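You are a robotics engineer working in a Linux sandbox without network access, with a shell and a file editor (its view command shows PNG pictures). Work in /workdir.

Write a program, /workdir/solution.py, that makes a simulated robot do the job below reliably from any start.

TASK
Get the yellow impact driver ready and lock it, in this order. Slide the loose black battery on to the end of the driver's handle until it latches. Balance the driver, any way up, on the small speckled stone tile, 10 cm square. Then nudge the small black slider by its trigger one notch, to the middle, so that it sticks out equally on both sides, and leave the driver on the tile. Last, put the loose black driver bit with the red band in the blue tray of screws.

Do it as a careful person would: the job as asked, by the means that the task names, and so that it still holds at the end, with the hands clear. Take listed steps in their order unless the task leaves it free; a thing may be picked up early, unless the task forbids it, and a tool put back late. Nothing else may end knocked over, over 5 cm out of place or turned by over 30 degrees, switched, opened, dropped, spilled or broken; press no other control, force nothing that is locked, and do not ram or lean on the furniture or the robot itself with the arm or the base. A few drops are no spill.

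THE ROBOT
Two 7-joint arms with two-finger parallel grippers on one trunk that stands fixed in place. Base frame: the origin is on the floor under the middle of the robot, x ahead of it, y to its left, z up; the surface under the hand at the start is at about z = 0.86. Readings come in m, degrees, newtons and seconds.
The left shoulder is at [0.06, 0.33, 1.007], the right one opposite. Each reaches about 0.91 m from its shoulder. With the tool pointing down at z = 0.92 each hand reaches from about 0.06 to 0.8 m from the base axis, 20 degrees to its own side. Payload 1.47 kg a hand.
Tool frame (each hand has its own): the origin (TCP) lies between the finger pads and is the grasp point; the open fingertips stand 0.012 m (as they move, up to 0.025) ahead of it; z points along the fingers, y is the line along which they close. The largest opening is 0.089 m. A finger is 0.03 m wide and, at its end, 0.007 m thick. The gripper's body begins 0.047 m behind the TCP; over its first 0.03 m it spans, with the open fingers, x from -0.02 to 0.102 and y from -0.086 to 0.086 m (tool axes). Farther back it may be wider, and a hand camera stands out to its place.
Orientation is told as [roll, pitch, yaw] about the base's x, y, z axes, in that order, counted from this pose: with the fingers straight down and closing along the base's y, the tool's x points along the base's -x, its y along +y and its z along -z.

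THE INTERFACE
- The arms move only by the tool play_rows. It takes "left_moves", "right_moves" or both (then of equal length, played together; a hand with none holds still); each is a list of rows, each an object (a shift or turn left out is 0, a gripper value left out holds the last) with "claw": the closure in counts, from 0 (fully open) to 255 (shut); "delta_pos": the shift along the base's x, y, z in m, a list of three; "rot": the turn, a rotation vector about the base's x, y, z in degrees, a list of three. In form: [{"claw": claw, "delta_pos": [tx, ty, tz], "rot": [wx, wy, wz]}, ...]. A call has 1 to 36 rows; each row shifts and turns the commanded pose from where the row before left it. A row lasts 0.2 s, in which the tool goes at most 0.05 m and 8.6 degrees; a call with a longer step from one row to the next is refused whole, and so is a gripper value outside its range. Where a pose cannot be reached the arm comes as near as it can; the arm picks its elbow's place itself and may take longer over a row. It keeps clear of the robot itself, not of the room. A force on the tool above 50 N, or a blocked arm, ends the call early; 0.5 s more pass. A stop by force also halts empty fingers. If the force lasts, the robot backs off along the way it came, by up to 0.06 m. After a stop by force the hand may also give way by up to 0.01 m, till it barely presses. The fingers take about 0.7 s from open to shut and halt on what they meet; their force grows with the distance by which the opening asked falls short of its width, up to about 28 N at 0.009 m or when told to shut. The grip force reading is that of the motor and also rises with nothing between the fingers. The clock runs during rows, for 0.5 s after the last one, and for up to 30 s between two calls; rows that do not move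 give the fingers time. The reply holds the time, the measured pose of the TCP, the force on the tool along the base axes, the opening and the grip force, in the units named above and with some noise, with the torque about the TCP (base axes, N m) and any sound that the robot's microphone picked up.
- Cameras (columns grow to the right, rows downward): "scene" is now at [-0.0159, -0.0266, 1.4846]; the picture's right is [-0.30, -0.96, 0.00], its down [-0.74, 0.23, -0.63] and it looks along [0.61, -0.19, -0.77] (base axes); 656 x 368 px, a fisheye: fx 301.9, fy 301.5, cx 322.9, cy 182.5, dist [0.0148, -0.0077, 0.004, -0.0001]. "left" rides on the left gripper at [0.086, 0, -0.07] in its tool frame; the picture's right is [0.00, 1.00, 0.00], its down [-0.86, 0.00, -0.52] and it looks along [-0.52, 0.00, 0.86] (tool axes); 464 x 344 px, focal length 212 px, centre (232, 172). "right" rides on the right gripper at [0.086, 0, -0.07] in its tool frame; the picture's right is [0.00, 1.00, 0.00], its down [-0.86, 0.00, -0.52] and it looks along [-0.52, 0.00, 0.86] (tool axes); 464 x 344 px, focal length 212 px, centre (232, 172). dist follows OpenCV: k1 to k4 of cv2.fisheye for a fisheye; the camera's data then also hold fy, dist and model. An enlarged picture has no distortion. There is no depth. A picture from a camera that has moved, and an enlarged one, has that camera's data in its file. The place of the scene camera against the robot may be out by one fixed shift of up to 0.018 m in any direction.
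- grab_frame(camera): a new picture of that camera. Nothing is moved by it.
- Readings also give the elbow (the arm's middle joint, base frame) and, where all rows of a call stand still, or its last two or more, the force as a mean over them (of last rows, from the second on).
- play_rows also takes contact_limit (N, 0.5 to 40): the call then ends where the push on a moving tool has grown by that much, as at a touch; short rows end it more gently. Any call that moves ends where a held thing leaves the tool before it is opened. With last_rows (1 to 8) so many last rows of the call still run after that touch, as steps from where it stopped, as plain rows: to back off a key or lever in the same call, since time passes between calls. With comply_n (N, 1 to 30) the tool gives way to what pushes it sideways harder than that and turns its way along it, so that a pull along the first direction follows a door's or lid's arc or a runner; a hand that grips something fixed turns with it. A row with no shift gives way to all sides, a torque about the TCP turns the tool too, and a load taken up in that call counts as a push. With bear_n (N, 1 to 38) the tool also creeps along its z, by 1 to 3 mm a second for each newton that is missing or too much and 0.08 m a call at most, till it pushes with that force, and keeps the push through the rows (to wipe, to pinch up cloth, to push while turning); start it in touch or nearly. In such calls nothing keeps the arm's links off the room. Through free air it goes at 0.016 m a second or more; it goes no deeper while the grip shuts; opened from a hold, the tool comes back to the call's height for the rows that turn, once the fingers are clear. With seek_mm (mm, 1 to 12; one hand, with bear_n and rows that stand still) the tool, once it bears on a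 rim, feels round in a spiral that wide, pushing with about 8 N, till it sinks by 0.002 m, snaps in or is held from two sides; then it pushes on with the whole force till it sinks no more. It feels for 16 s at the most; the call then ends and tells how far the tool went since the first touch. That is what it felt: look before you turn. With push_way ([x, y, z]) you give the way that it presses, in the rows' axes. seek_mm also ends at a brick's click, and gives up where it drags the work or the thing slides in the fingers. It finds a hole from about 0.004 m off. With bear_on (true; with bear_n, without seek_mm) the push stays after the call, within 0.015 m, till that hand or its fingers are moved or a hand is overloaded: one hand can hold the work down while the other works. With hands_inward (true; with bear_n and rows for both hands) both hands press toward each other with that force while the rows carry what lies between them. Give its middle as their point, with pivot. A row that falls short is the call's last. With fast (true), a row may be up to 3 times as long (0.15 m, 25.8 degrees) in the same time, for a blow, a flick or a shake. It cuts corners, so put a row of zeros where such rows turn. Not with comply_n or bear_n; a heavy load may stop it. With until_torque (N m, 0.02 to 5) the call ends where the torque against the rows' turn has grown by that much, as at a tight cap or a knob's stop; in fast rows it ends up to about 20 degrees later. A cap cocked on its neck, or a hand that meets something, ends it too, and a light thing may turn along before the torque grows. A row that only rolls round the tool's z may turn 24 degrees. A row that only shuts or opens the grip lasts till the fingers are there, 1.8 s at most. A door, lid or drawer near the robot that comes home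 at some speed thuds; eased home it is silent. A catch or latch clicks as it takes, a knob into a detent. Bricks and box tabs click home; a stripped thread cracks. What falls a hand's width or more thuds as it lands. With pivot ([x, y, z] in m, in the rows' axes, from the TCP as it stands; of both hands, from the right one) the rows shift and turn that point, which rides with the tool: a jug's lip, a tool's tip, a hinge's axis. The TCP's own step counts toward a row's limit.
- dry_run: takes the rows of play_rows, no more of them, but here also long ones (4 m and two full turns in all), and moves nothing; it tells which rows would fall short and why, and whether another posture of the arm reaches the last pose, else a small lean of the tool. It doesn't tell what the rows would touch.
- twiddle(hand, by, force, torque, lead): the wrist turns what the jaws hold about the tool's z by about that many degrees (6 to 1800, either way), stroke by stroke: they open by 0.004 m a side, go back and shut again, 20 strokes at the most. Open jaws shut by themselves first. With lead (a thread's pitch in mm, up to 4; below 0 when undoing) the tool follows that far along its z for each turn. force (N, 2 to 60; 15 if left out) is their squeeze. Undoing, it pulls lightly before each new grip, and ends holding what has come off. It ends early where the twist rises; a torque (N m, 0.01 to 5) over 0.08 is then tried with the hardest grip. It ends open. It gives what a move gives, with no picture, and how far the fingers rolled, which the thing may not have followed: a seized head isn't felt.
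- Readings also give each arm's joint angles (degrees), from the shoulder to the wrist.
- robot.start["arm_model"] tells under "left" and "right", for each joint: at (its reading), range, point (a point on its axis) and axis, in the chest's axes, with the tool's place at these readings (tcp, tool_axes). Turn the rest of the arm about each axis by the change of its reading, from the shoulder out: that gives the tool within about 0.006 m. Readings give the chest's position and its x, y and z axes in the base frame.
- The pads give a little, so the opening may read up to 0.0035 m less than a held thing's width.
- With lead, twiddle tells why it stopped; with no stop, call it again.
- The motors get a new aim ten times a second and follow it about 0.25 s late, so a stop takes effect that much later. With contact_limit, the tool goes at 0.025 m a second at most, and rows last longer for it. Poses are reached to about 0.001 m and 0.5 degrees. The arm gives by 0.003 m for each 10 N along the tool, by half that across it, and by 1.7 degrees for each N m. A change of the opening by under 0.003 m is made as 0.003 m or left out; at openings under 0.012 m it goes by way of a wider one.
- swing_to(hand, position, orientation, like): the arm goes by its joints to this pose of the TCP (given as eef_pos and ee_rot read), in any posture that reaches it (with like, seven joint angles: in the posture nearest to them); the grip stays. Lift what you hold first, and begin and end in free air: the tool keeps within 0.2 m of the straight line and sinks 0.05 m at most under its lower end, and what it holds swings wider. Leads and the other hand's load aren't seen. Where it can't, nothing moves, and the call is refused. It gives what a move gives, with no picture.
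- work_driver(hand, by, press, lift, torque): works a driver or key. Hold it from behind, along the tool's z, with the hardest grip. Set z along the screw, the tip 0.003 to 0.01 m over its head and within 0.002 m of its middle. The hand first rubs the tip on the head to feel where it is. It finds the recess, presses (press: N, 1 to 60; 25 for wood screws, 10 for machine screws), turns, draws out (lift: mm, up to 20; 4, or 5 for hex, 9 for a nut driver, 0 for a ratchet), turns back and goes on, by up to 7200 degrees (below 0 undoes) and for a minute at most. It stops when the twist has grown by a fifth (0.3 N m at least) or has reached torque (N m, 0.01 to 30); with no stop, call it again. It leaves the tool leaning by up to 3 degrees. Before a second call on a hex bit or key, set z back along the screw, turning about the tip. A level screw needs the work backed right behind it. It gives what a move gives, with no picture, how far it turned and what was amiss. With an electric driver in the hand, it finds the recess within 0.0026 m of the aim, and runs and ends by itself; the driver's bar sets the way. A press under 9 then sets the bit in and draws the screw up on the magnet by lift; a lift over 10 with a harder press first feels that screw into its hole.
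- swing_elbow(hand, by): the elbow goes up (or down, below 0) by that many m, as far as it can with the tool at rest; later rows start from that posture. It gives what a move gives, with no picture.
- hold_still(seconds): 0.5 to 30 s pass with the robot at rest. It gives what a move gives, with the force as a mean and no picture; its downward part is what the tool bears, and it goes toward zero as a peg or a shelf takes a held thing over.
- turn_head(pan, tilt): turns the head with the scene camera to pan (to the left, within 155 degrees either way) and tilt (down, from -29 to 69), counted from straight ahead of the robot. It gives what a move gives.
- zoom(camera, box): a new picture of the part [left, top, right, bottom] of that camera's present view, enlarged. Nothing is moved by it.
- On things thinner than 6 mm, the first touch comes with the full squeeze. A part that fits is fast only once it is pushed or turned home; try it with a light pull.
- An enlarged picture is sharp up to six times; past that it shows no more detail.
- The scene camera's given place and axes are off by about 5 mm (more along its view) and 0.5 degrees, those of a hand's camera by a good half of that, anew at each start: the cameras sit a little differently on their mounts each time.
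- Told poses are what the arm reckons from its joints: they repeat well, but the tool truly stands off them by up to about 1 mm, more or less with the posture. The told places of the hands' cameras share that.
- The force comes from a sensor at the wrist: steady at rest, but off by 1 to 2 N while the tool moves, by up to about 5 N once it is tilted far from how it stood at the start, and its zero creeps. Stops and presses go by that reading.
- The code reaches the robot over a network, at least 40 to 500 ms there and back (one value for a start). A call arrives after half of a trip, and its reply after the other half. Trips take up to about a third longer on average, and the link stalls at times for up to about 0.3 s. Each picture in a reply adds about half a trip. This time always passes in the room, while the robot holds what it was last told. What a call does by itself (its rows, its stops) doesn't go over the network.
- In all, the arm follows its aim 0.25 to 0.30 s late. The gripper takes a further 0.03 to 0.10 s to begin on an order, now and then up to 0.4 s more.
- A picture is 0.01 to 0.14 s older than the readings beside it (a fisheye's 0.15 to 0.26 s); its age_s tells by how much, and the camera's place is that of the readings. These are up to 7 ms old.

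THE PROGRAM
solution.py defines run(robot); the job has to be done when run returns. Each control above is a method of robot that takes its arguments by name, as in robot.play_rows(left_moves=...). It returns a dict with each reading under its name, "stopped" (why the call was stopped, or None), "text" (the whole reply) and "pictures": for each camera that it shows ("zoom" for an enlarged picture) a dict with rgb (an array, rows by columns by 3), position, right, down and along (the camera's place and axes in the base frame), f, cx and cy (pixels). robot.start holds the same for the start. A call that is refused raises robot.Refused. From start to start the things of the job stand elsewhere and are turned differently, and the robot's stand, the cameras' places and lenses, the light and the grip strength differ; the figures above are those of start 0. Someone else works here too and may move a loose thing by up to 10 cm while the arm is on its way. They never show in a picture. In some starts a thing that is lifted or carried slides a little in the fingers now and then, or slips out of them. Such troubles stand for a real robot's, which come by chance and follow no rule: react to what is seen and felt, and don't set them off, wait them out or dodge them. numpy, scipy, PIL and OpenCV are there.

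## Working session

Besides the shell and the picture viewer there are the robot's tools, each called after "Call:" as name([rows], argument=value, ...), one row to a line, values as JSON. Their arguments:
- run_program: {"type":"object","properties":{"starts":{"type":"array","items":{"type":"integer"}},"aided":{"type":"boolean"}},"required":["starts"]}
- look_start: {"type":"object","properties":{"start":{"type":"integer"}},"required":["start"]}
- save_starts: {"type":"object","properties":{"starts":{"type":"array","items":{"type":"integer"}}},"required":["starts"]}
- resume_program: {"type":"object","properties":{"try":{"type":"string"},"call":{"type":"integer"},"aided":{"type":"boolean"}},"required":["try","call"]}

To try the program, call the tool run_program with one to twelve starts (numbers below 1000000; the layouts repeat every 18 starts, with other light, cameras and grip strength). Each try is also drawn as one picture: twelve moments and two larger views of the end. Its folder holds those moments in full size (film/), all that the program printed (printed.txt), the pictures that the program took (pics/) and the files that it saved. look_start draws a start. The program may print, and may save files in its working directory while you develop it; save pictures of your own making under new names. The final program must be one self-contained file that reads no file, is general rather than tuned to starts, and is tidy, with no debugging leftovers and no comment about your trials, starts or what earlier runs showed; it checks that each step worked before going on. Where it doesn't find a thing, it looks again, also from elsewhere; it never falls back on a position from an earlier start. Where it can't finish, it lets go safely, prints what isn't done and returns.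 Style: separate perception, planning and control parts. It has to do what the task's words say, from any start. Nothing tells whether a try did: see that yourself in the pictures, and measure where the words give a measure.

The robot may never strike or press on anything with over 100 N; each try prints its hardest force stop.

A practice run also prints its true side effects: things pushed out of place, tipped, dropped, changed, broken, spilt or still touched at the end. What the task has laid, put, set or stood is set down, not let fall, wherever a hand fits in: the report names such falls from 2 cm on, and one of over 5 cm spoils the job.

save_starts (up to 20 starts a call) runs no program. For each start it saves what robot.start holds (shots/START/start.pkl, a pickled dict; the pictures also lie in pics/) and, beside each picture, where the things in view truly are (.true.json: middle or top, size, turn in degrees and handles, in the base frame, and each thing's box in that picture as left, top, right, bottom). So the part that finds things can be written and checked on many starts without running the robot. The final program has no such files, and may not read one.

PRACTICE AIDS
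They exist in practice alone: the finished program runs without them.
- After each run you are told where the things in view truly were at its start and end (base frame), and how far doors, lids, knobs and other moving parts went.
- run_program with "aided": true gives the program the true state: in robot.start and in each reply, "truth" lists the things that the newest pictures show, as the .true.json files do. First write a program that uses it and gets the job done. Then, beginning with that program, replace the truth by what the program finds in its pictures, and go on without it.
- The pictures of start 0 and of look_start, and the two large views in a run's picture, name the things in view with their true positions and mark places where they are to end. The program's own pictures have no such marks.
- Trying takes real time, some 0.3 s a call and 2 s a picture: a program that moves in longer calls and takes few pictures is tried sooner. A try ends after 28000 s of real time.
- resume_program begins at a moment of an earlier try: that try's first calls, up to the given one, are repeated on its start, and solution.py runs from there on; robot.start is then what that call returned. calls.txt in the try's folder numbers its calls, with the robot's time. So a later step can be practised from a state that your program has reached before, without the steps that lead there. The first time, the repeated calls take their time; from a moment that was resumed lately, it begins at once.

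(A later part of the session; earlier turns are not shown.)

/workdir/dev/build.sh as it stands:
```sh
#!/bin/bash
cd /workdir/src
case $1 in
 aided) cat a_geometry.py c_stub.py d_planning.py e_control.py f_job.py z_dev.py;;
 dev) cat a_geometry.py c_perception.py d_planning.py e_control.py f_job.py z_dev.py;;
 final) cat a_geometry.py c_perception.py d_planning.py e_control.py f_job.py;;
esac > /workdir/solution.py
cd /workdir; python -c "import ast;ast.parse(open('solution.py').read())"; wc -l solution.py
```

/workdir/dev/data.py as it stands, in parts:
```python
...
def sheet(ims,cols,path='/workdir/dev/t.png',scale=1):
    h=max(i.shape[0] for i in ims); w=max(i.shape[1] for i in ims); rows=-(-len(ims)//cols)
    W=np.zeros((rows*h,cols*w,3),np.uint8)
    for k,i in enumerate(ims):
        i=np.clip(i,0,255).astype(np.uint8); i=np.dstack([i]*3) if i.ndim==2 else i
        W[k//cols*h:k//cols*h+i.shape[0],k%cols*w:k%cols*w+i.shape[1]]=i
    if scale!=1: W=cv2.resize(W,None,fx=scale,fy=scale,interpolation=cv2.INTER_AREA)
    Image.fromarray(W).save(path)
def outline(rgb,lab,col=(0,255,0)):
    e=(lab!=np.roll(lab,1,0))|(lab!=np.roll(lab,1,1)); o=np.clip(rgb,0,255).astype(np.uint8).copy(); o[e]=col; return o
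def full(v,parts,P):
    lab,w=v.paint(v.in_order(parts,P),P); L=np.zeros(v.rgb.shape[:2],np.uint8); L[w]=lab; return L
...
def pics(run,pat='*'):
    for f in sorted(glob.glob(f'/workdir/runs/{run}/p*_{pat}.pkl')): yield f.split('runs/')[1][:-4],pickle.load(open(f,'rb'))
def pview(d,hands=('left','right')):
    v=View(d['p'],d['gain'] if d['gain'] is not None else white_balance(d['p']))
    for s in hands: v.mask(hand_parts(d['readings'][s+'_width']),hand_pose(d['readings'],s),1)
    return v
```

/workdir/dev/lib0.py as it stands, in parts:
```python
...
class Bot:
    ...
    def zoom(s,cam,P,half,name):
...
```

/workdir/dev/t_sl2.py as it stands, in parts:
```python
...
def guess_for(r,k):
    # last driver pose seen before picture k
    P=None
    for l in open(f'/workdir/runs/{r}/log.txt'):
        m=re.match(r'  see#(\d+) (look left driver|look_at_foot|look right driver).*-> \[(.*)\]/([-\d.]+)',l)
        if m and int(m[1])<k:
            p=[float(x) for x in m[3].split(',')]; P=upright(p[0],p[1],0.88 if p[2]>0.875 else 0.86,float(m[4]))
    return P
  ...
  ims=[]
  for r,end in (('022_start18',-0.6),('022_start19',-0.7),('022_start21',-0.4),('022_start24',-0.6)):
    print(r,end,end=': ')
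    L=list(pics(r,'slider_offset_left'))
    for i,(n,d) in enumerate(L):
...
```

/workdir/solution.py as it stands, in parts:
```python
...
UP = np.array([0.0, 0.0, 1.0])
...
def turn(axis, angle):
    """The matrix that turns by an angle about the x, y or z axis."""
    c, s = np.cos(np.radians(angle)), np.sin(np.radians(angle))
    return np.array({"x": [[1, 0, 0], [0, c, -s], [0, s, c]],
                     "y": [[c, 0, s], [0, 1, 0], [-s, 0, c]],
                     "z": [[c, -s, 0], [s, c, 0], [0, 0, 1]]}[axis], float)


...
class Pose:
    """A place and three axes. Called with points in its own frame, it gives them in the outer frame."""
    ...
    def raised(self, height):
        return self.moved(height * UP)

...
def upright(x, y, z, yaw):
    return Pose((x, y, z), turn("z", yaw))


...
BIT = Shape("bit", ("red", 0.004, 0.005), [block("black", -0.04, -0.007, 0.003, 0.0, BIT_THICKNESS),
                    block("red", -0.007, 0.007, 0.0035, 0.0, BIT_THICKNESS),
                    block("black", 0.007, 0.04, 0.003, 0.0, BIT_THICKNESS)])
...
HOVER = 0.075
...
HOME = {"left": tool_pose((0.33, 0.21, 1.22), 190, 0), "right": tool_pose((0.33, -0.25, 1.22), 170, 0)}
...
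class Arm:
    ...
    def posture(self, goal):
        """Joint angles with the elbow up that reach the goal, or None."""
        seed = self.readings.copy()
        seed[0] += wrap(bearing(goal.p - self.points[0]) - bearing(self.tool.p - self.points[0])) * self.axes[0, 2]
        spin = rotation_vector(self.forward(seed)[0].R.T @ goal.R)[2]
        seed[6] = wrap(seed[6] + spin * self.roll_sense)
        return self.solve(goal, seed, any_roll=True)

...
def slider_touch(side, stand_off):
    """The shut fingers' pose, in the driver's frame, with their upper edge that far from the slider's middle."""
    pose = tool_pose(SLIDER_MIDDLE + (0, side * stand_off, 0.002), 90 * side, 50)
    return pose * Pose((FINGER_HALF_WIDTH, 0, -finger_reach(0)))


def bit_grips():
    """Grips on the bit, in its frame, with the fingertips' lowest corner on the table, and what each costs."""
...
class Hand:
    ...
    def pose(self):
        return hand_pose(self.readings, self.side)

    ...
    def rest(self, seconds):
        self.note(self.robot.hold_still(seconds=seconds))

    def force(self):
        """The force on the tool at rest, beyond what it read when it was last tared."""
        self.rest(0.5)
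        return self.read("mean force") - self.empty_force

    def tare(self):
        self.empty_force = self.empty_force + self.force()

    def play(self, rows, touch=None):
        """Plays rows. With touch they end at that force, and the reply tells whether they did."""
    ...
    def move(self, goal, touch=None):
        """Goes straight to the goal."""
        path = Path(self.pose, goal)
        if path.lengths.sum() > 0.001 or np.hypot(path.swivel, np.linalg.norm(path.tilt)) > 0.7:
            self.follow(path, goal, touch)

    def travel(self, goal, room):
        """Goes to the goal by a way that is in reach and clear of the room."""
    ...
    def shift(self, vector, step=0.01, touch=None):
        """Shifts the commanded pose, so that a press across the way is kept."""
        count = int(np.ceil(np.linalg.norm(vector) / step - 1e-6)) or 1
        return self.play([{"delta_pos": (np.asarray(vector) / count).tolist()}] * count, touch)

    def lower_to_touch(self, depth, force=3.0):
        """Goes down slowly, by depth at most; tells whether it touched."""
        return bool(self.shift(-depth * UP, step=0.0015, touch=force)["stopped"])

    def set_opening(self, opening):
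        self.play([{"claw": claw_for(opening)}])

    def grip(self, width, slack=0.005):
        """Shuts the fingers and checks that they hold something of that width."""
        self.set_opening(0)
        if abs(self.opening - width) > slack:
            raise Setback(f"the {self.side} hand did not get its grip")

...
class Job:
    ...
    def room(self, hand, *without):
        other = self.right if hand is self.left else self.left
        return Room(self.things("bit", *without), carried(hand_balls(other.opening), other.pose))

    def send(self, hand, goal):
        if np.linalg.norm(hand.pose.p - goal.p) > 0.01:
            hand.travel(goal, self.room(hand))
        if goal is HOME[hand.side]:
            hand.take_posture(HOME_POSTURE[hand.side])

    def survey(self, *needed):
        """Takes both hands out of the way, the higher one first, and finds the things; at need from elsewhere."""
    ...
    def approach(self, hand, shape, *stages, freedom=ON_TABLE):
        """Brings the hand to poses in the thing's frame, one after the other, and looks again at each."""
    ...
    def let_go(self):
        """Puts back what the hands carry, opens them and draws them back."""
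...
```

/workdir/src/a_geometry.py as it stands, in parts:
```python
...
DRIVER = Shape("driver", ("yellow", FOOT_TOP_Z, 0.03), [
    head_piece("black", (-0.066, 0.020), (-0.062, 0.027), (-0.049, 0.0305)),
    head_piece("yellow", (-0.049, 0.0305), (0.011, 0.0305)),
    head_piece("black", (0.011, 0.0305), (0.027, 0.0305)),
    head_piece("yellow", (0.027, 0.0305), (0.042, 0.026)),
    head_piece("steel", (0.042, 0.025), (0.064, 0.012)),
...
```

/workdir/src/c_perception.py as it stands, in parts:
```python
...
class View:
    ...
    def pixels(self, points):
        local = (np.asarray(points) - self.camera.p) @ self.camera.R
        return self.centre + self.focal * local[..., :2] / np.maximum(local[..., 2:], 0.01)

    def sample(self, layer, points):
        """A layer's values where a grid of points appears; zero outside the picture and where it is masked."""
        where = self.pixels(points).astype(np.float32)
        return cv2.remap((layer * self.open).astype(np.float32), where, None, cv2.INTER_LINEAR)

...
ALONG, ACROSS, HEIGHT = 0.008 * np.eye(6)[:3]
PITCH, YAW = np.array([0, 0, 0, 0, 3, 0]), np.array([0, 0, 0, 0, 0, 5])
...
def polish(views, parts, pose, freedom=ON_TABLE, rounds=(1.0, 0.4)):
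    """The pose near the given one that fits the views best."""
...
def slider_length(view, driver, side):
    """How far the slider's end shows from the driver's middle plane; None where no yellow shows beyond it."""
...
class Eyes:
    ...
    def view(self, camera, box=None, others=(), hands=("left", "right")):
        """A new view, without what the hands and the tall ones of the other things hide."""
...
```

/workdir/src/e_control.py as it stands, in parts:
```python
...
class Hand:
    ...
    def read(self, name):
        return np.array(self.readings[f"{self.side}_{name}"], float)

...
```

```bash
cd /workdir; sed -n '/== stow_bit/,$p' runs/023_start22/log.txt | cut -c1-190 | grep -v "find \(driver\|tray\)"
```

```text
== stow_bit
 224.8 r p p[0.3294,-0.25,1.2209] F[-0.2,0.5,0.1] M[-0.07,-0.03,0.0] w0.0240  
== approach right bit
 227.8 r p p[0.3141,0.0678,0.9637] F[0.0,0.4,-0.1] M[-0.07,-0.02,-0.01] w0.0240  
  see#29 look right bit   -> [0.313,0.0666,0.86]/-165.5 [0.77]
 228.9 r p p[0.3142,0.067,0.9179] F[-0.7,0.2,0.3] M[-0.04,-0.09,0.01] w0.0240  
  see#30 look right bit   -> [0.312,0.0654,0.86]/-164.9 [0.75]
 229.9 r p p[0.3129,0.0658,0.9181] F[-0.3,0.4,0.0] M[-0.07,-0.05,-0.01] w0.0240  
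 230.8 r p p[0.3137,0.0654,0.8984] F[-0.4,0.4,0.0] M[-0.07,-0.05,-0.01] w0.0240  
 233.1 r p p[0.3138,0.0652,0.8879] F[-0.2,0.4,0.5] M[-0.07,-0.03,-0.01] w0.0240  stopped in row 8 (right hand): TOUCH; the com
 233.9 r p p[0.3136,0.0654,0.8889] F[-0.5,0.4,-0.1] M[-0.07,-0.07,-0.02] w0.0240  
 236.2 r p p[0.3137,0.0654,0.8889] F[-0.4,0.4,-0.2] M[-0.05,-0.07,-0.01] w0.0065  
 237.6 r p p[0.3137,0.0659,0.95] F[-0.4,0.0,-0.3] M[-0.01,-0.06,-0.01] w0.0065  
 245.5 r p p[0.3829,-0.0349,0.9668] F[0.1,0.4,0.7] M[-0.05,0.0,0.02] w0.0000  stopped in row 32 (right hand): the held thing left the tool; the commanded pose is now the measured one
!! the right hand was stopped in row 32 (right hand): the held thing left the tool; the commanded pose is now the measured one
run g stow_bit travel follow play
== let_go
== survey
 249.5 r p p[0.3301,-0.25,1.2198] F[-0.1,0.5,0.1] M[-0.09,0.0,0.01] w0.0000  
  see#34 find bit -> [0.3744,-0.0445,0.86]/64.1 [0.38]
== stow_bit
 255.4 r p p[0.33,-0.2495,1.2199] F[-0.2,0.5,0.1] M[-0.08,-0.02,0.0] w0.0240  
== approach right bit
 258.9 r p p[0.375,-0.0447,0.9589] F[-0.1,0.3,0.6] M[-0.04,-0.01,0.0] w0.0240  
 259.9 r p p[0.3744,-0.0447,0.9604] F[-0.1,0.4,-0.1] M[-0.07,-0.01,0.01] w0.0240  
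  see#35 look right bit   -> [0.3752,-0.0466,0.86]/65.1 [0.82]
 261.0 r p p[0.3754,-0.0468,0.915] F[-0.3,0.9,0.1] M[-0.13,-0.03,0.01] w0.0240  
  see#36 look right bit   -> [0.3747,-0.0468,0.86]/64.6 [0.69]
 262.0 r p p[0.3749,-0.0463,0.8957] F[-0.2,0.4,0.0] M[-0.05,-0.03,0.02] w0.0240  
 264.4 r p p[0.3746,-0.0467,0.8849] F[-0.2,0.3,0.7] M[-0.03,-0.02,0.01] w0.0240  stopped in row 9 (right hand): TOUCH; the com
 265.2 r p p[0.3745,-0.0468,0.886] F[-0.1,0.4,0.2] M[-0.06,0.0,0.0] w0.0240  
 267.5 r p p[0.3755,-0.0457,0.8903] F[-0.5,0.3,6.4] M[-0.12,0.0,0.0] w0.0000  
!! the right hand did not get its grip
run g stow_bit grip
== let_go
 268.5 r p p[0.3744,-0.0476,0.9559] F[0.0,0.4,0.1] M[-0.07,0.01,0.0] w0.0000  stopped in row 2 (right hand): the held thing left the tool; the commanded pose is now the measured one
!! the right hand was stopped in row 2 (right hand): the held thing left the tool; the commanded pose is now the measured one
run g let_go move follow play
== let_go
== survey
 272.0 r p p[0.3287,-0.2505,1.2203] F[-0.6,0.7,0.1] M[-0.11,-0.07,0.01] w0.0000  
  see#40 find bit -> [0.3748,-0.0442,0.86]/66.6 [0.4]
== stow_bit
 277.9 r p p[0.3288,-0.2505,1.2204] F[-0.4,0.6,0.1] M[-0.1,-0.04,0.01] w0.0240  
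== approach right bit
 281.2 r p p[0.3747,-0.0431,0.9602] F[-0.4,0.6,0.3] M[-0.08,-0.05,0.01] w0.0240  
 282.1 r p p[0.3752,-0.0448,0.9601] F[-0.1,0.5,0.1] M[-0.08,-0.01,0.01] w0.0240  
  see#41 look right bit   -> [0.3753,-0.0456,0.86]/65.4 [0.83]
 283.2 r p p[0.3745,-0.046,0.9152] F[-0.4,0.3,0.5] M[-0.07,-0.05,0.01] w0.0240  
  see#42 look right bit   -> None [-1.0]
!! the bit is not where it was
run g stow_bit g approach
== let_go
== survey
 287.0 r p p[0.33,-0.2504,1.221] F[-0.3,0.6,0.0] M[-0.1,0.0,0.01] w0.0240  
  see#46 find bit -> [0.3388,0.0049,0.86]/64.6 [0.41]
== stow_bit
 292.5 r p p[0.3303,-0.2499,1.2208] F[0.0,0.8,0.1] M[-0.13,0.01,-0.01] w0.0240  
== approach right bit
 300.7 r p p[0.3376,0.0058,0.9611] F[0.0,0.5,0.2] M[-0.07,0.01,0.01] w0.0240  
 301.5 r p p[0.3385,0.0047,0.9599] F[-0.5,0.5,0.5] M[-0.08,-0.04,0.0] w0.0240  
  see#47 look right bit   -> [0.3364,0.0015,0.86]/63.9 [0.73]
 302.8 r p p[0.3361,0.0016,0.9148] F[0.0,0.4,0.1] M[-0.07,0.0,0.01] w0.0240  
  see#48 look right bit   -> [0.3368,0.0011,0.86]/64.7 [0.75]
 303.8 r p p[0.3372,0.0005,0.8951] F[0.0,0.5,0.1] M[-0.08,0.01,-0.01] w0.0240  
 306.3 r p p[0.3373,0.001,0.8848] F[-0.4,0.6,0.5] M[-0.13,-0.04,0.0] w0.0240  stopped in row 9 (right hand): TOUCH; the com
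 307.1 r p p[0.3374,0.0009,0.886] F[0.0,0.7,0.1] M[-0.11,0.02,0.01] w0.0240  
 309.2 r p p[0.337,0.0027,0.8896] F[-2.8,1.8,5.3] M[-0.12,0.06,0.0] w0.0072  stopped in row 1 (right hand): the force on the tool passed its limit at 50 N (the readings are from after the st
!! the right hand was stopped in row 1 (right hand): the force on the tool passed its limit at 50 N (the readings are from after the stop); the commanded pose is now the measured one
run g stow_bit grip set_opening play
== let_go
 310.2 r p p[0.3368,0.0006,0.957] F[-0.2,0.3,-0.2] M[-0.05,-0.03,0.0] w0.0067  
 311.0 r p p[0.3369,0.0019,0.9594] F[-0.2,0.4,0.1] M[-0.07,0.0,0.0] w0.0067  
== survey
 319.2 r p p[0.3304,-0.2495,1.2184] F[-0.1,0.4,0.1] M[-0.04,0.0,0.0] w0.0067  
  see#52 find bit -> [0.3368,0.0071,0.86]/-116.2 [0.58]
== stow_bit
 325.4 r p p[0.3304,-0.2495,1.218] F[0.0,0.3,0.1] M[-0.06,0.02,0.01] w0.0240  
== approach right bit
 328.9 r p p[0.337,0.0074,0.9641] F[-0.2,0.5,0.0] M[-0.08,-0.04,-0.02] w0.0240  
 329.7 r p p[0.3378,0.0089,0.9626] F[-0.2,0.7,-0.4] M[-0.1,-0.02,-0.01] w0.0240  
  see#53 look right bit   -> [0.3373,0.0031,0.86]/-114.8 [0.84]
 330.9 r p p[0.3377,0.0044,0.9178] F[-0.6,0.5,-0.3] M[-0.07,-0.07,-0.02] w0.0240  
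  see#54 look right bit   -> [0.3377,0.0042,0.86]/-115.4 [0.72]
 331.9 r p p[0.3376,0.005,0.9181] F[-0.2,0.6,-0.6] M[-0.08,-0.03,-0.01] w0.0240  
 332.7 r p p[0.3385,0.0052,0.8981] F[-0.3,0.3,-0.8] M[-0.02,-0.05,-0.02] w0.0240  
 335.2 r p p[0.3388,0.0054,0.8878] F[-0.5,0.5,-0.1] M[-0.07,-0.07,-0.02] w0.0240  stopped in row 9 (right hand): TOUCH; the com
 336.0 r p p[0.3387,0.0057,0.8885] F[-0.4,0.4,-0.3] M[-0.05,-0.06,-0.02] w0.0240  
 338.3 r p p[0.3391,0.0064,0.8929] F[-1.4,0.0,6.2] M[-0.09,0.02,-0.01] w0.0000  
!! the right hand did not get its grip
run g stow_bit grip
```

View /workdir/runs/023_start22/film.png

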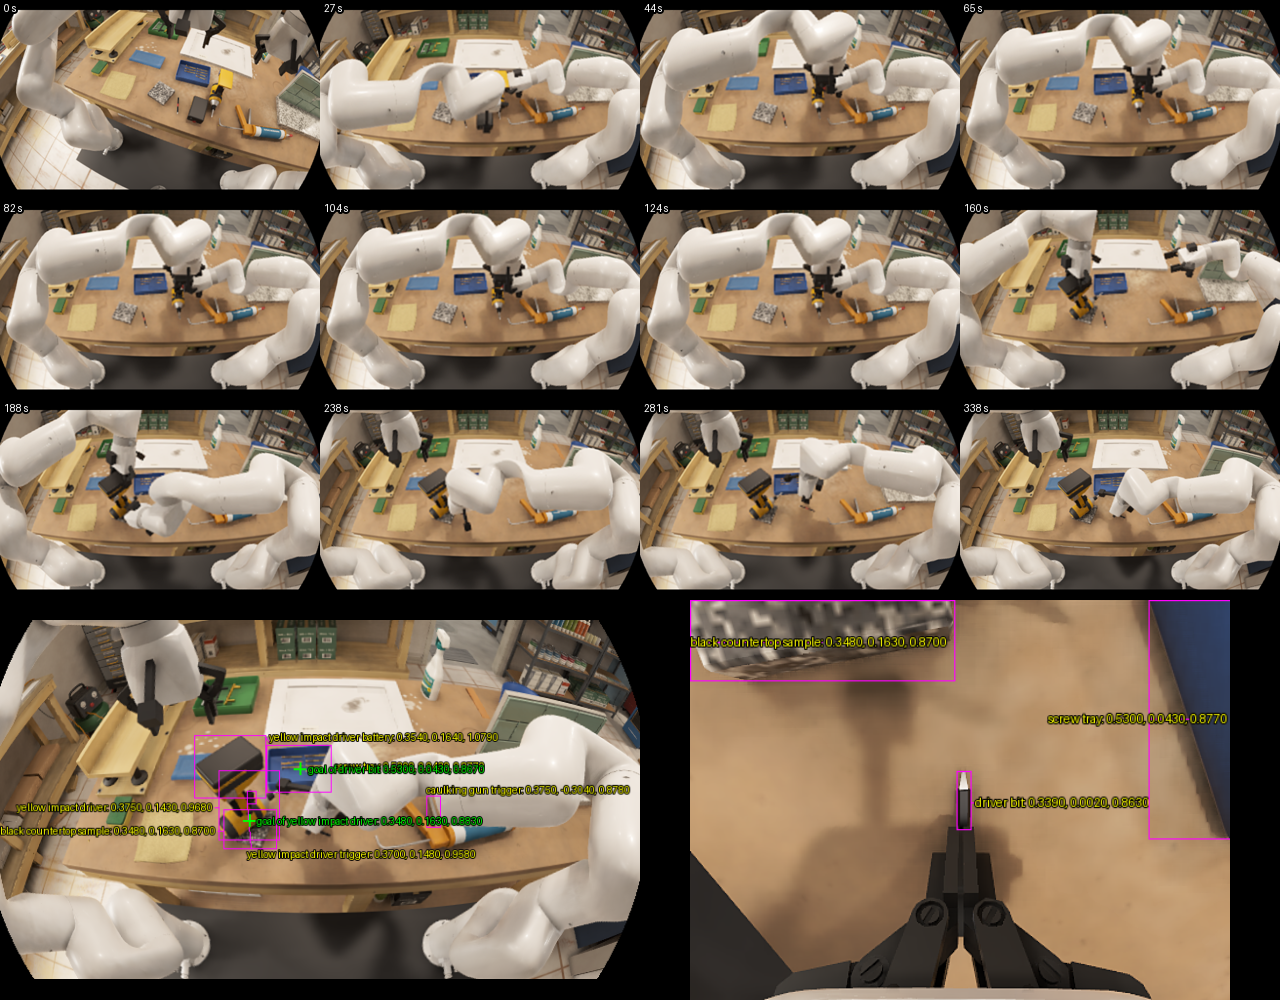

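```bash
cd /workdir; for s in 28 29 32 20 22 23; do echo "--- $s"; sed -n '/== nudge_slider/,/== \(survey\|let_go\)/p' runs/023_start$s/log.txt | awk '/see#/{printf "%s ", $4} / r p /{split($4,a,/[\[,\]]/); if(px) printf "(%.1f) ", 1000*sqrt((a[2]-px)^2+(a[3]-py)^2); px=a[2]; py=a[3]} END{print ""}'; done; sed -n '/== nudge_slider/,$p' runs/023_start32/log.txt | tail -22 | cut -c1-150; grep -E "see#.* look left driver|find driver" runs/023_start28/log.txt | tail -6
```

```text
--- 28
(400.5) (18.8) (17.6) -0.0046 (1.3) -0.0047 (1.2) -0.0045 (0.7) -0.0039 (2.1) -0.0024 (1.2) -0.0014 (0.8) -0.0009 (0.4) -0.0008 (0.7) -0.0002 (24.7) (20.2) 0.0016 
--- 29
(315.6) (20.2) (19.4) -0.0036 (0.9) -0.0031 (0.9) -0.0035 (0.6) -0.0019 (1.5) -0.0012 (1.0) -0.0010 (0.1) -0.0009 (0.7) 0.0002 (24.9) (19.0) 0.0009 
--- 32
(340.7) (21.0) (18.1) -0.0031 (1.3) -0.0034 (1.2) -0.0034 (0.5) -0.0025 (1.6) -0.0024 (0.8) -0.0015 (1.2) 0.0000 (24.4) (20.7) 0.0002 
--- 20
(319.2) (21.8) (17.6) -0.0039 (1.4) -0.0038 (1.3) -0.0035 (0.7) -0.0030 (1.2) -0.0019 (0.9) -0.0013 (1.1) -0.0002 (23.8) (21.0) 0.0002 
--- 22
(347.4) (20.2) (18.6) -0.0034 (1.5) -0.0035 (1.4) -0.0035 (0.1) -0.0034 (1.2) -0.0033 (1.3) -0.0025 (1.6) -0.0014 (0.2) -0.0012 (1.0) -0.0005 (0.3) 0.0009 (26.9) (19.5) 0.0007 
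--- 23
(369.3) (19.9) (18.5) -0.0039 (1.2) -0.0035 (0.4) -0.0032 (1.0) -0.0019 (1.8) -0.0006 (0.6) -0.0004 (22.4) (20.9) -0.0003 
!! the right hand has no free way
run g stow_bit g approach travel
== let_go
== survey
  see#47 find driver -> [0.4306,0.1803,0.88]/-14.3 [-0.23]
  see#47 find tray -> [0.5737,0.054,0.86]/-90.7 [0.63]
  see#48 find bit -> [0.2796,0.2418,0.86]/31.8 [-1.0]
== stow_bit
 481.5 r p p[0.3297,-0.2487,1.2197] F[0.4,0.0,-1.0] M[0.01,0.07,0.01] w0.0240  
== approach right bit
!! the right hand has no free way
run g stow_bit g approach travel
== let_go
== survey
  see#52 find driver -> [0.4307,0.1807,0.88]/-15.0 [-0.2]
  see#52 find tray -> [0.5739,0.0544,0.86]/-90.7 [0.64]
  see#53 find bit -> [0.2783,0.2414,0.86]/32.7 [-1.0]
== stow_bit
 502.6 r p p[0.3297,-0.2487,1.2197] F[0.7,-0.1,-1.1] M[0.02,0.12,0.01] w0.0240  
== approach right bit
!! the right hand has no free way
run g stow_bit g approach travel
  see#45 find driver -> [0.5014,0.2233,0.86]/-16.4 [-1.08]
  see#47 look left driver   -> None [0.21]
  see#50 find driver -> [0.5014,0.2229,0.86]/-16.7 [-1.08]
  see#52 look left driver   -> None [0.19]
  see#55 find driver -> [0.5015,0.2228,0.86]/-16.7 [-1.06]
  see#57 look left driver   -> None [0.17]
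```

View /workdir/runs/023_start32/film.png

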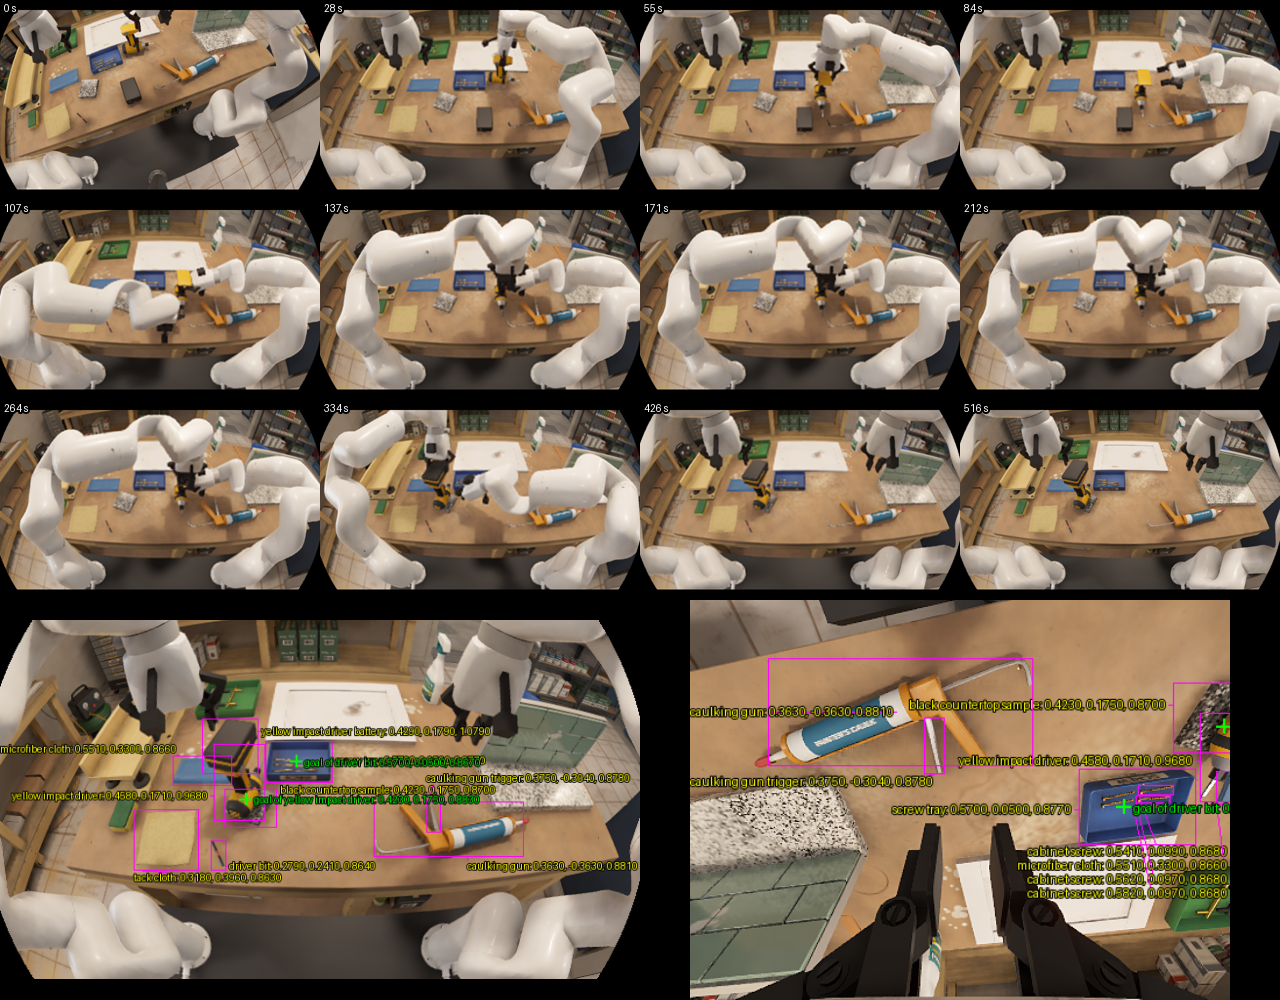

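```bash
cd /workdir; cat > dev/t_sl3.py <<'E'
__name__='x'; exec(open('/workdir/dev/t_sl2.py').read())
END={'022_start18':-0.6,'022_start19':-0.7,'022_start21':-0.4,'022_start24':-0.6,'023_start28':0.9,'023_start29':0.8,'023_start32':0,'023_start20':0,'023_start22':0.4,'023_start23':-0.2}
def edge(view,driver,side,x,z,lo,hi,outward=True):
    reach=np.arange(lo,hi,0.00005)
    if not outward: reach=reach[::-1]
    yellow=view.sample(view.rgb@(0.5,0.5,-1),driver([[(x+dx,side*y,z) for y in reach] for dx in(-0.001,0,0.001)])).mean(0)
    dark=yellow[:yellow.argmax()+1].argmin()
    if yellow.max()-yellow[dark]<30: return np.nan
    return reach[dark+np.argmax(yellow[dark:]>(yellow[dark]+yellow.max())/2)]
D=[]
for r,end in END.items():
    L=list(pics(r,'slider_offset_left'))
    for i,t in ((1,-4),(2,-4),(len(L)-2,end),(len(L)-1,end)):
        n,d=L[i]; k=int(n.split('/')[1][1:4]); v=pview(d); G=guess_for(r,k)
        P=polish([v],DRIVER.parts,G,(ALONG,ACROSS,HEIGHT,YAW),rounds=(0.5,0.2)); D.append((r,i,t,v,P,G))
pickle.dump(D,open('/tmp/sl.pkl','wb')) if 0 else None
ims=[]
for r,i,t,v,P,G in D:
    s=[1000*(slider_length(v,P,q) or np.nan) for q in(-1,1)]
    h=[[1000*edge(v,P,q,x,z,0.012,0.021) for q in(-1,1)] for x,z in((0.0,0.085),(0.0,0.1))]
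    o=[1000*edge(v,P,q,-0.02,0.035,0.027,0.034,False) for q in(-1,1)]
    print(r[4:],i,t,np.round(s,1),np.round(h,1).tolist(),np.round(o,1),'dz %.1f'%(1000*(P.p[2]-G.p[2])))
    if i==2 and len(ims)<6:
        im=outline(v.rgb,full(v,DRIVER.parts,P)*0)
        for x,z,lo,hi in((0,0.085,.012,.021),(0,0.1,.012,.021),(-0.02,0.035,.027,.034),(0.002,0.061,.0185,.031)):
            for q in(-1,1): a,b=v.pixels(P([(x,q*lo,z),(x,q*hi,z)])).astype(int); cv2.line(im,tuple(a),tuple(b),(0,255,0))
        ims.append(im)
sheet(ims,3,scale=0.9)
E
python dev/t_sl3.py
```

```text
start18 1 -4 [29.4 22.4] [[17.4, 17.7], [17.1, 17.1]] [ nan 31.3] dz -0.3
start18 2 -4 [ nan 22.2] [[17.6, 17.5], [17.3, 17.0]] [ nan 31.2] dz -0.5
start18 11 -0.6 [ nan 25.2] [[17.8, 17.2], [17.6, 16.6]] [nan 31.] dz -0.2
start18 12 -0.6 [ nan 25.6] [[17.9, 17.4], [17.6, 16.8]] [ nan 31.2] dz -0.9
start19 1 -4 [nan 22.] [[17.3, 17.3], [16.9, 17.0]] [ nan 30.8] dz -2.7
start19 2 -4 [nan 22.] [[17.5, 17.3], [17.2, 16.9]] [ nan 30.7] dz -3.5
start19 10 -0.7 [ nan 25.1] [[17.6, 17.2], [17.2, 16.8]] [ nan 30.8] dz -3.2
start19 11 -0.7 [nan 25.] [[17.7, 17.1], [17.3, 16.7]] [ nan 30.7] dz -3.1
start21 1 -4 [29.6 22.4] [[17.1, 18.0], [16.7, 17.6]] [ nan 31.2] dz -1.8
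start21 2 -4 [ nan 22.2] [[17.2, 17.7], [16.8, 17.3]] [ nan 30.9] dz -1.0
start21 8 -0.4 [ nan 25.3] [[17.7, 17.3], [17.3, 16.9]] [ nan 30.6] dz -1.2
start21 9 -0.4 [26.4 25.3] [[17.7, 17.3], [17.4, 16.9]] [ nan 30.8] dz -1.5
start24 1 -4 [29.6 22.6] [[17.4, 17.9], [17.0, 17.5]] [ nan 31.4] dz -1.1
start24 2 -4 [ nan 22.6] [[17.3, 17.9], [16.9, 17.5]] [ nan 31.5] dz -0.8
start24 10 -0.6 [ nan 24.9] [[18.5, 16.9], [18.2, 16.5]] [ nan 30.4] dz -1.7
start24 11 -0.6 [ nan 25.3] [[18.3, 17.2], [17.9, 16.7]] [ nan 30.8] dz -1.8
start28 1 -4 [ nan 21.2] [[17.0, 17.3], [16.4, 16.8]] [ nan 29.7] dz 5.1
start28 2 -4 [ nan 21.2] [[17.0, 17.3], [16.4, 16.8]] [ nan 29.7] dz 5.3
start28 10 0.9 [ nan 25.6] [[17.1, 17.1], [16.5, 16.7]] [ nan 29.9] dz 5.5
start28 11 0.9 [24.3 29.8] [[17.1, 17.2], [16.5, 16.7]] [30. nan] dz 5.1
start29 1 -4 [ nan 22.3] [[16.9, 17.9], [16.6, 17.4]] [ nan 31.2] dz -3.8
start29 2 -4 [ nan 21.2] [[17.0, 17.1], [16.7, 16.5]] [nan 30.] dz 1.6
start29 9 0.8 [24.8 26.3] [[17.1, 17.4], [16.9, 16.9]] [29.6 31.3] dz -3.0
start29 10 0.8 [24.2 25.5] [[17.1, 17.1], [16.6, 16.5]] [30.  30.4] dz 2.1
start32 1 -4 [ nan 22.4] [[17.6, 17.6], [17.2, 17.1]] [ nan 31.4] dz -0.0
start32 2 -4 [ nan 22.4] [[17.7, 17.6], [17.3, 17.1]] [ nan 31.3] dz -0.3
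start32 8 0 [ nan 25.7] [[18.0, 17.1], [17.6, 16.7]] [ nan 30.8] dz 0.2
start32 9 0 [25.6 26. ] [[17.8, 17.4], [17.3, 16.9]] [30.6 31.2] dz 0.2
start20 1 -4 [ nan 22.2] [[17.0, 17.8], [16.7, 17.3]] [ nan 31.1] dz -2.6
start20 2 -4 [ nan 21.9] [[17.1, 17.5], [16.7, 17.1]] [ nan 30.8] dz -1.9
start20 8 0 [ nan 25.5] [[17.4, 17.3], [17.0, 16.8]] [ nan 30.7] dz -2.3
start20 9 0 [25.4 25.7] [[17.0, 17.5], [16.7, 17.1]] [30.5 30.9] dz -1.5
start22 1 -4 [28.5 21.7] [[17.2, 17.1], [16.9, 16.4]] [ nan 30.8] dz 5.5
start22 2 -4 [29.7 22.2] [[17.8, 17.3], [17.6, 16.7]] [ nan 31.5] dz -0.6
start22 11 0.4 [ nan 26.7] [[17.7, 17.4], [17.5, 16.8]] [nan 32.] dz -0.1
start22 12 0.4 [24.6 25.9] [[17.6, 16.9], [17.3, 16.2]] [29.4 31.1] dz 4.1
start23 1 -4 [ nan 21.9] [[17.2, 17.7], [16.7, 17.4]] [ nan 30.1] dz 2.8
start23 2 -4 [ nan 21.9] [[17.1, 17.8], [16.7, 17.4]] [ nan 30.2] dz 2.6
start23 7 -0.2 [26.  25.1] [[17.2, 17.4], [16.7, 17.0]] [31.2 30. ] dz 3.9
start23 8 -0.2 [25.9 25.3] [[17.2, 17.5], [16.7, 17.1]] [31.2 30.1] dz 3.8
```

View /workdir/dev/t.png

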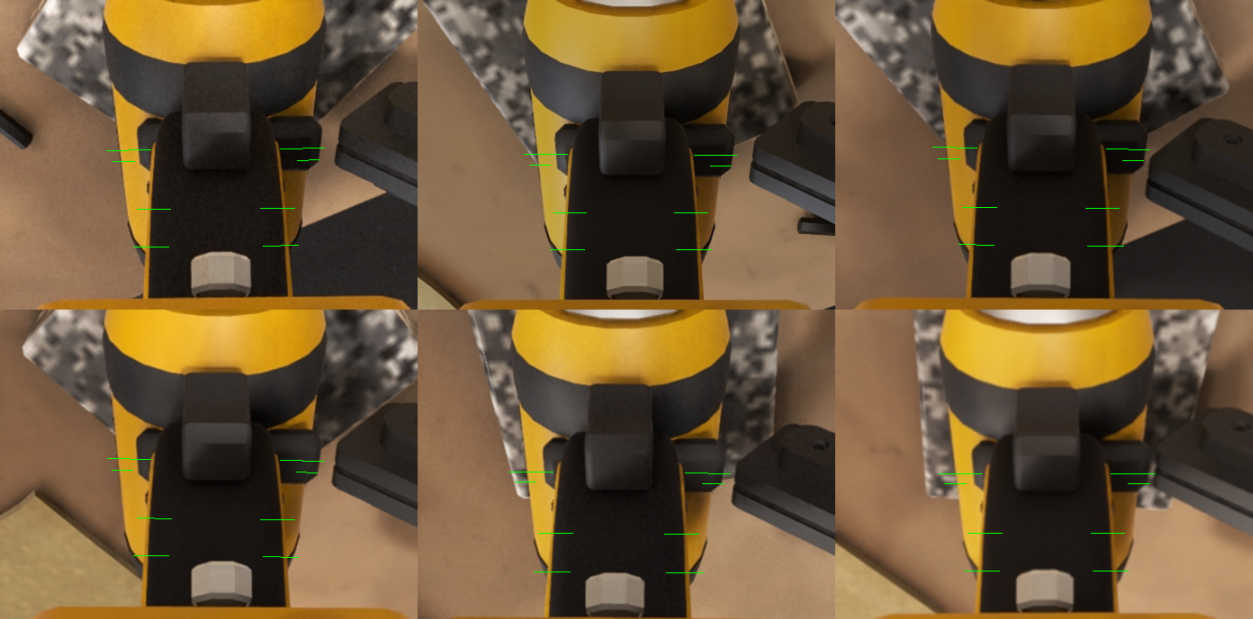

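```bash
cd /workdir; cat > dev/exp_bit.py <<'E'

def run(robot):
    J=Job(robot); J.survey(); h=J.right
    P=upright(0.42,0.0,0.98,-30)*slider_touch(-1,0.1)
    h.set_opening(0); h.travel(P.raised(0.05),J.room(h)); inward=upright(0,0,0,-30).R[:,1]
    tip=lambda:h.pose((-0.015,0,0.025))@inward*1000
    for mode in('step','peck3','peck6','step','peck3','side'):
        h.shift(0.004*inward); o=[]; t=tip()
        for i in range(10):
            if mode=='step': h.shift(0.0004*inward)
            elif mode=='side': h.play([{'delta_pos':(0.004*UP-0.002*inward).tolist()},{'delta_pos':(-0.004*UP).tolist()},{'delta_pos':(0.0024*inward).tolist()}])
            else:
                b=int(mode[4])/1000; h.play([{'delta_pos':(-b*inward).tolist()},{'delta_pos':[0,0,0]},{'delta_pos':(b/2*inward).tolist()},{'delta_pos':((b/2+0.0004)*inward).tolist()}])
            h.rest(0.5); n=tip(); o.append(round(n-t,2)); t=n
        print(mode,o); h.shift(-0.008*inward)
    J.send(h,HOME['right'])
    h=J.left; grip=bit_grips()[0][1]
    if h.arm.posture((J.at['bit']*grip).raised(0.05)) is None: grip=bit_grips()[1][1]
    for k,(gap,op) in enumerate([(0.0015,0.024),(0.0015,0.024),(0,0.024),(0,0.016),(-0.0005,0.016),(0.0007,0.016),(0,0.016),(0.0015,0.024),(0,0.024),(-0.001,0.024)]):
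        try:
            h.set_opening(0.024)
            bit=J.approach(h,BIT,grip.raised(HOVER),grip.raised(0.03))
            h.move((bit*grip).raised(0.01)); h.set_opening(op); h.tare()
            h.lower_to_touch(0.018); z0=h.pose.p[2]
            if gap: h.shift(gap*UP)
            f0=h.force()[2]; z1=h.pose.p[2]
            try: h.set_opening(0)
            except Setback as e: print(str(e)[:90])
            print(gap,op,'touch %.4f at %.4f F %.1f -> z %.4f w %.4f F %.1f'%(z0,z1,f0,h.pose.p[2],h.opening,h.force()[2]),bit.p.round(3),round(bit.yaw))
            try: h.shift(0.018*UP)
            except Setback as e: print(str(e)[:90])
            print('   lifted w %.4f'%h.opening)
            h.move(Pose(h.pose.p,h.pose.R@turn('x',12)))
            h.set_opening(0.024); h.move(h.pose.raised(0.05))
            r=robot.zoom(camera='left',box=[172,110,292,230]); cv2.imwrite('bit%d.png'%k,r['pictures']['zoom']['rgb'][...,::-1])
        except Setback as e: print('SB',e); J.let_go(); J.survey()
E
bash dev/build.sh dev; cat dev/exp_bit.py >> solution.py
```

```text
1490 solution.py
```

Call:
run_program(starts=[2], aided=true)

```text
start 2: the program ran to its end; ended at 430 s after 338 calls; force stops 0; side effects: none; picture: runs/024_start2/film.png
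truly, at the start (base frame, m): yellow impact driver middle [0.39, -0.05, 0.948], turned 180.0 degrees; black countertop sample middle [0.279, 0.141, 0.87], turned -96.0 degrees; yellow impact driver direction slider middle [0.419, -0.046, 0.918], slid to 0.004 (shut -0.004, open 0.004); driver bit middle [0.28, 0.303, 0.864], turned -27.0 degrees; screw tray middle [0.529, 0.117, 0.877], turned 67.0 degrees; yellow impact driver trigger middle [0.398, -0.05, 0.938], slid to -0.0 (shut 0.0, open 0.008); yellow impact driver battery middle [0.315, 0.02, 0.883], turned 180.0 degrees; cabinet screw middle [0.5, 0.078, 0.868], turned 61.0 degrees; cabinet screw middle [0.546, 0.132, 0.868], turned 69.0 degrees; cabinet screw middle [0.519, 0.07, 0.868], turned 63.0 degrees; cabinet screw middle [0.563, 0.126, 0.868], turned 72.0 degrees; cabinet screw middle [0.537, 0.061, 0.868], turned 70.0 degrees; tack cloth middle [0.318, 0.446, 0.863], its own corners [[0.39, 0.536, 0.864], [0.234, 0.519, 0.863], [0.248, 0.362, 0.863], [0.405, 0.379, 0.864]], 100% lying open; cabinet screw middle [0.582, 0.116, 0.868], turned 64.0 degrees; cabinet screw middle [0.555, 0.054, 0.868], turned 69.0 degrees; microfiber cloth middle [0.552, 0.38, 0.866], its own corners [[0.601, 0.481, 0.863], [0.598, 0.48, 0.869], [0.595, 0.281, 0.869], [0.599, 0.281, 0.863]], 52% lying open
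truly, at the end (base frame, m): yellow impact driver middle [0.39, -0.05, 0.948], turned 180.0 degrees; black countertop sample middle [0.279, 0.141, 0.87], turned -96.0 degrees; yellow impact driver direction slider middle [0.419, -0.046, 0.918], slid to 0.004 (shut -0.004, open 0.004); driver bit middle [0.252, 0.235, 0.863], turned -18.0 degrees; screw tray middle [0.529, 0.117, 0.877], turned 67.0 degrees; tack cloth middle [0.318, 0.446, 0.863], its own corners [[0.39, 0.536, 0.864], [0.234, 0.519, 0.863], [0.248, 0.362, 0.863], [0.405, 0.379, 0.864]], 100% lying open; yellow impact driver battery gauge button middle [0.256, 0.038, 0.892], slid to -0.0 (shut 0.0, open 0.003); yellow impact driver battery release catch middle [0.256, 0.02, 0.873], slid to -0.0 (shut 0.0, open 0.003); yellow impact driver battery middle [0.315, 0.02, 0.883], turned 180.0 degrees; cabinet screw middle [0.546, 0.132, 0.868], turned 69.0 degrees; microfiber cloth middle [0.552, 0.38, 0.866], its own corners [[0.601, 0.481, 0.863], [0.598, 0.48, 0.869], [0.595, 0.281, 0.869], [0.599, 0.281, 0.863]], 52% lying open; yellow impact driver trigger middle [0.398, -0.05, 0.938], slid to -0.0 (shut 0.0, open 0.008); cabinet screw middle [0.563, 0.126, 0.868], turned 72.0 degrees; caulking gun trigger middle [0.375, -0.254, 0.878], turned to -0.0 degrees (shut 0.0, open 20.0); caulking gun middle [0.363, -0.313, 0.881], turned 10.0 degrees; cabinet screw middle [0.582, 0.116, 0.868], turned 64.0 degrees
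truly, parts that move: yellow impact driver direction slider slides from -4 (shut) to 4 (open) mm: 4 at the start, 4 to 4 on the way, 4 at the end; yellow impact driver trigger slides from 0 (shut) to 8 (open) mm: -0 at the start, -0 to -0 on the way, -0 at the end; caulking gun trigger turns from 0 (shut) to 20 (open) degrees: -0 at the start, -0 to -0 on the way, -0 at the end; yellow impact driver battery gauge button slides from 0 (shut) to 3 (open) mm: -0 at the start, -0 to -0 on the way, -0 at the end; yellow impact driver battery release catch slides from 0 (shut) to 3 (open) mm: -0 at the start, -0 to -0 on the way, -0 at the end
step [np.float64(0.39), np.float64(0.0), np.float64(0.05), np.float64(0.64), np.float64(0.0), np.float64(0.64), np.float64(0.92), np.float64(0.0), np.float64(0.0), np.float64(1.28)]
peck3 [np.float64(-0.15), np.float64(0.57), np.float64(0.09), np.float64(0.5), np.float64(0.0), np.float64(0.45), np.float64(0.48), np.float64(0.51), np.float64(0.04), np.float64(0.09)]
peck6 [np.float64(0.33), np.float64(0.11), np.float64(1.13), np.float64(-0.17), np.float64(0.32), np.float64(0.19), np.float64(0.21), np.float64(1.3), np.float64(0.03), np.float64(-0.23)]
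step [np.float64(-0.22), np.float64(0.27), np.float64(0.87), np.float64(0.55), np.float64(0.0), np.float64(0.0), np.float64(0.72), np.float64(0.0), np.float64(0.65), np.float64(1.04)]
peck3 [np.float64(-0.15), np.float64(0.09), np.float64(1.09), np.float64(0.4), np.float64(0.13), np.float64(0.4), np.float64(0.07), np.float64(0.19), np.float64(0.21), np.float64(0.67)]
side [np.float64(0.5), np.float64(-0.22), np.float64(0.17), np.float64(0.83), np.float64(0.03), np.float64(1.36), np.float64(-0.22), np.float64(0.15), np.float64(1.56), np.float64(0.14)]
0.0015 0.024 touch 0.8857 at 0.8867 F -0.5 -> z 0.8866 w 0.0065 F -0.5 [0.283 0.301 0.86 ] 153
   lifted w 0.0065
0.0015 0.024 touch 0.8858 at 0.8867 F -0.0 -> z 0.8876 w 0.0068 F 2.1 [0.285 0.304 0.86 ] 151
   lifted w 0.0068
0 0.024 touch 0.8856 at 0.8857 F 0.6 -> z 0.8857 w 0.0072 F 0.6 [0.286 0.306 0.86 ] 152
   lifted w 0.0072
0 0.016 touch 0.8857 at 0.8857 F 0.1 -> z 0.8856 w 0.0072 F 0.0 [0.279 0.293 0.86 ] 149
   lifted w 0.0072
-0.0005 0.016 touch 0.8855 at 0.8856 F -0.2 -> z 0.8853 w 0.0072 F 2.2 [0.266 0.271 0.86 ] 151
   lifted w 0.0072
0.0007 0.016 touch 0.8859 at 0.8868 F -0.3 -> z 0.8868 w 0.0068 F -0.3 [0.261 0.259 0.86 ] 154
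   lifted w 0.0068
SB the bit is not where it was
0.0015 0.024 touch 0.8853 at 0.8861 F -0.2 -> z 0.8870 w 0.0065 F 2.6 [0.279 0.297 0.86 ] 156
   lifted w 0.0065
0 0.024 touch 0.8855 at 0.8855 F 0.3 -> z 0.8855 w 0.0072 F 0.4 [0.274 0.281 0.86 ] 157
   lifted w 0.0072
-0.001 0.024 touch 0.8854 at 0.8854 F 2.4 -> z 0.8851 w 0.0072 F 2.3 [0.264 0.259 0.86 ] 160
   lifted w 0.0072
```

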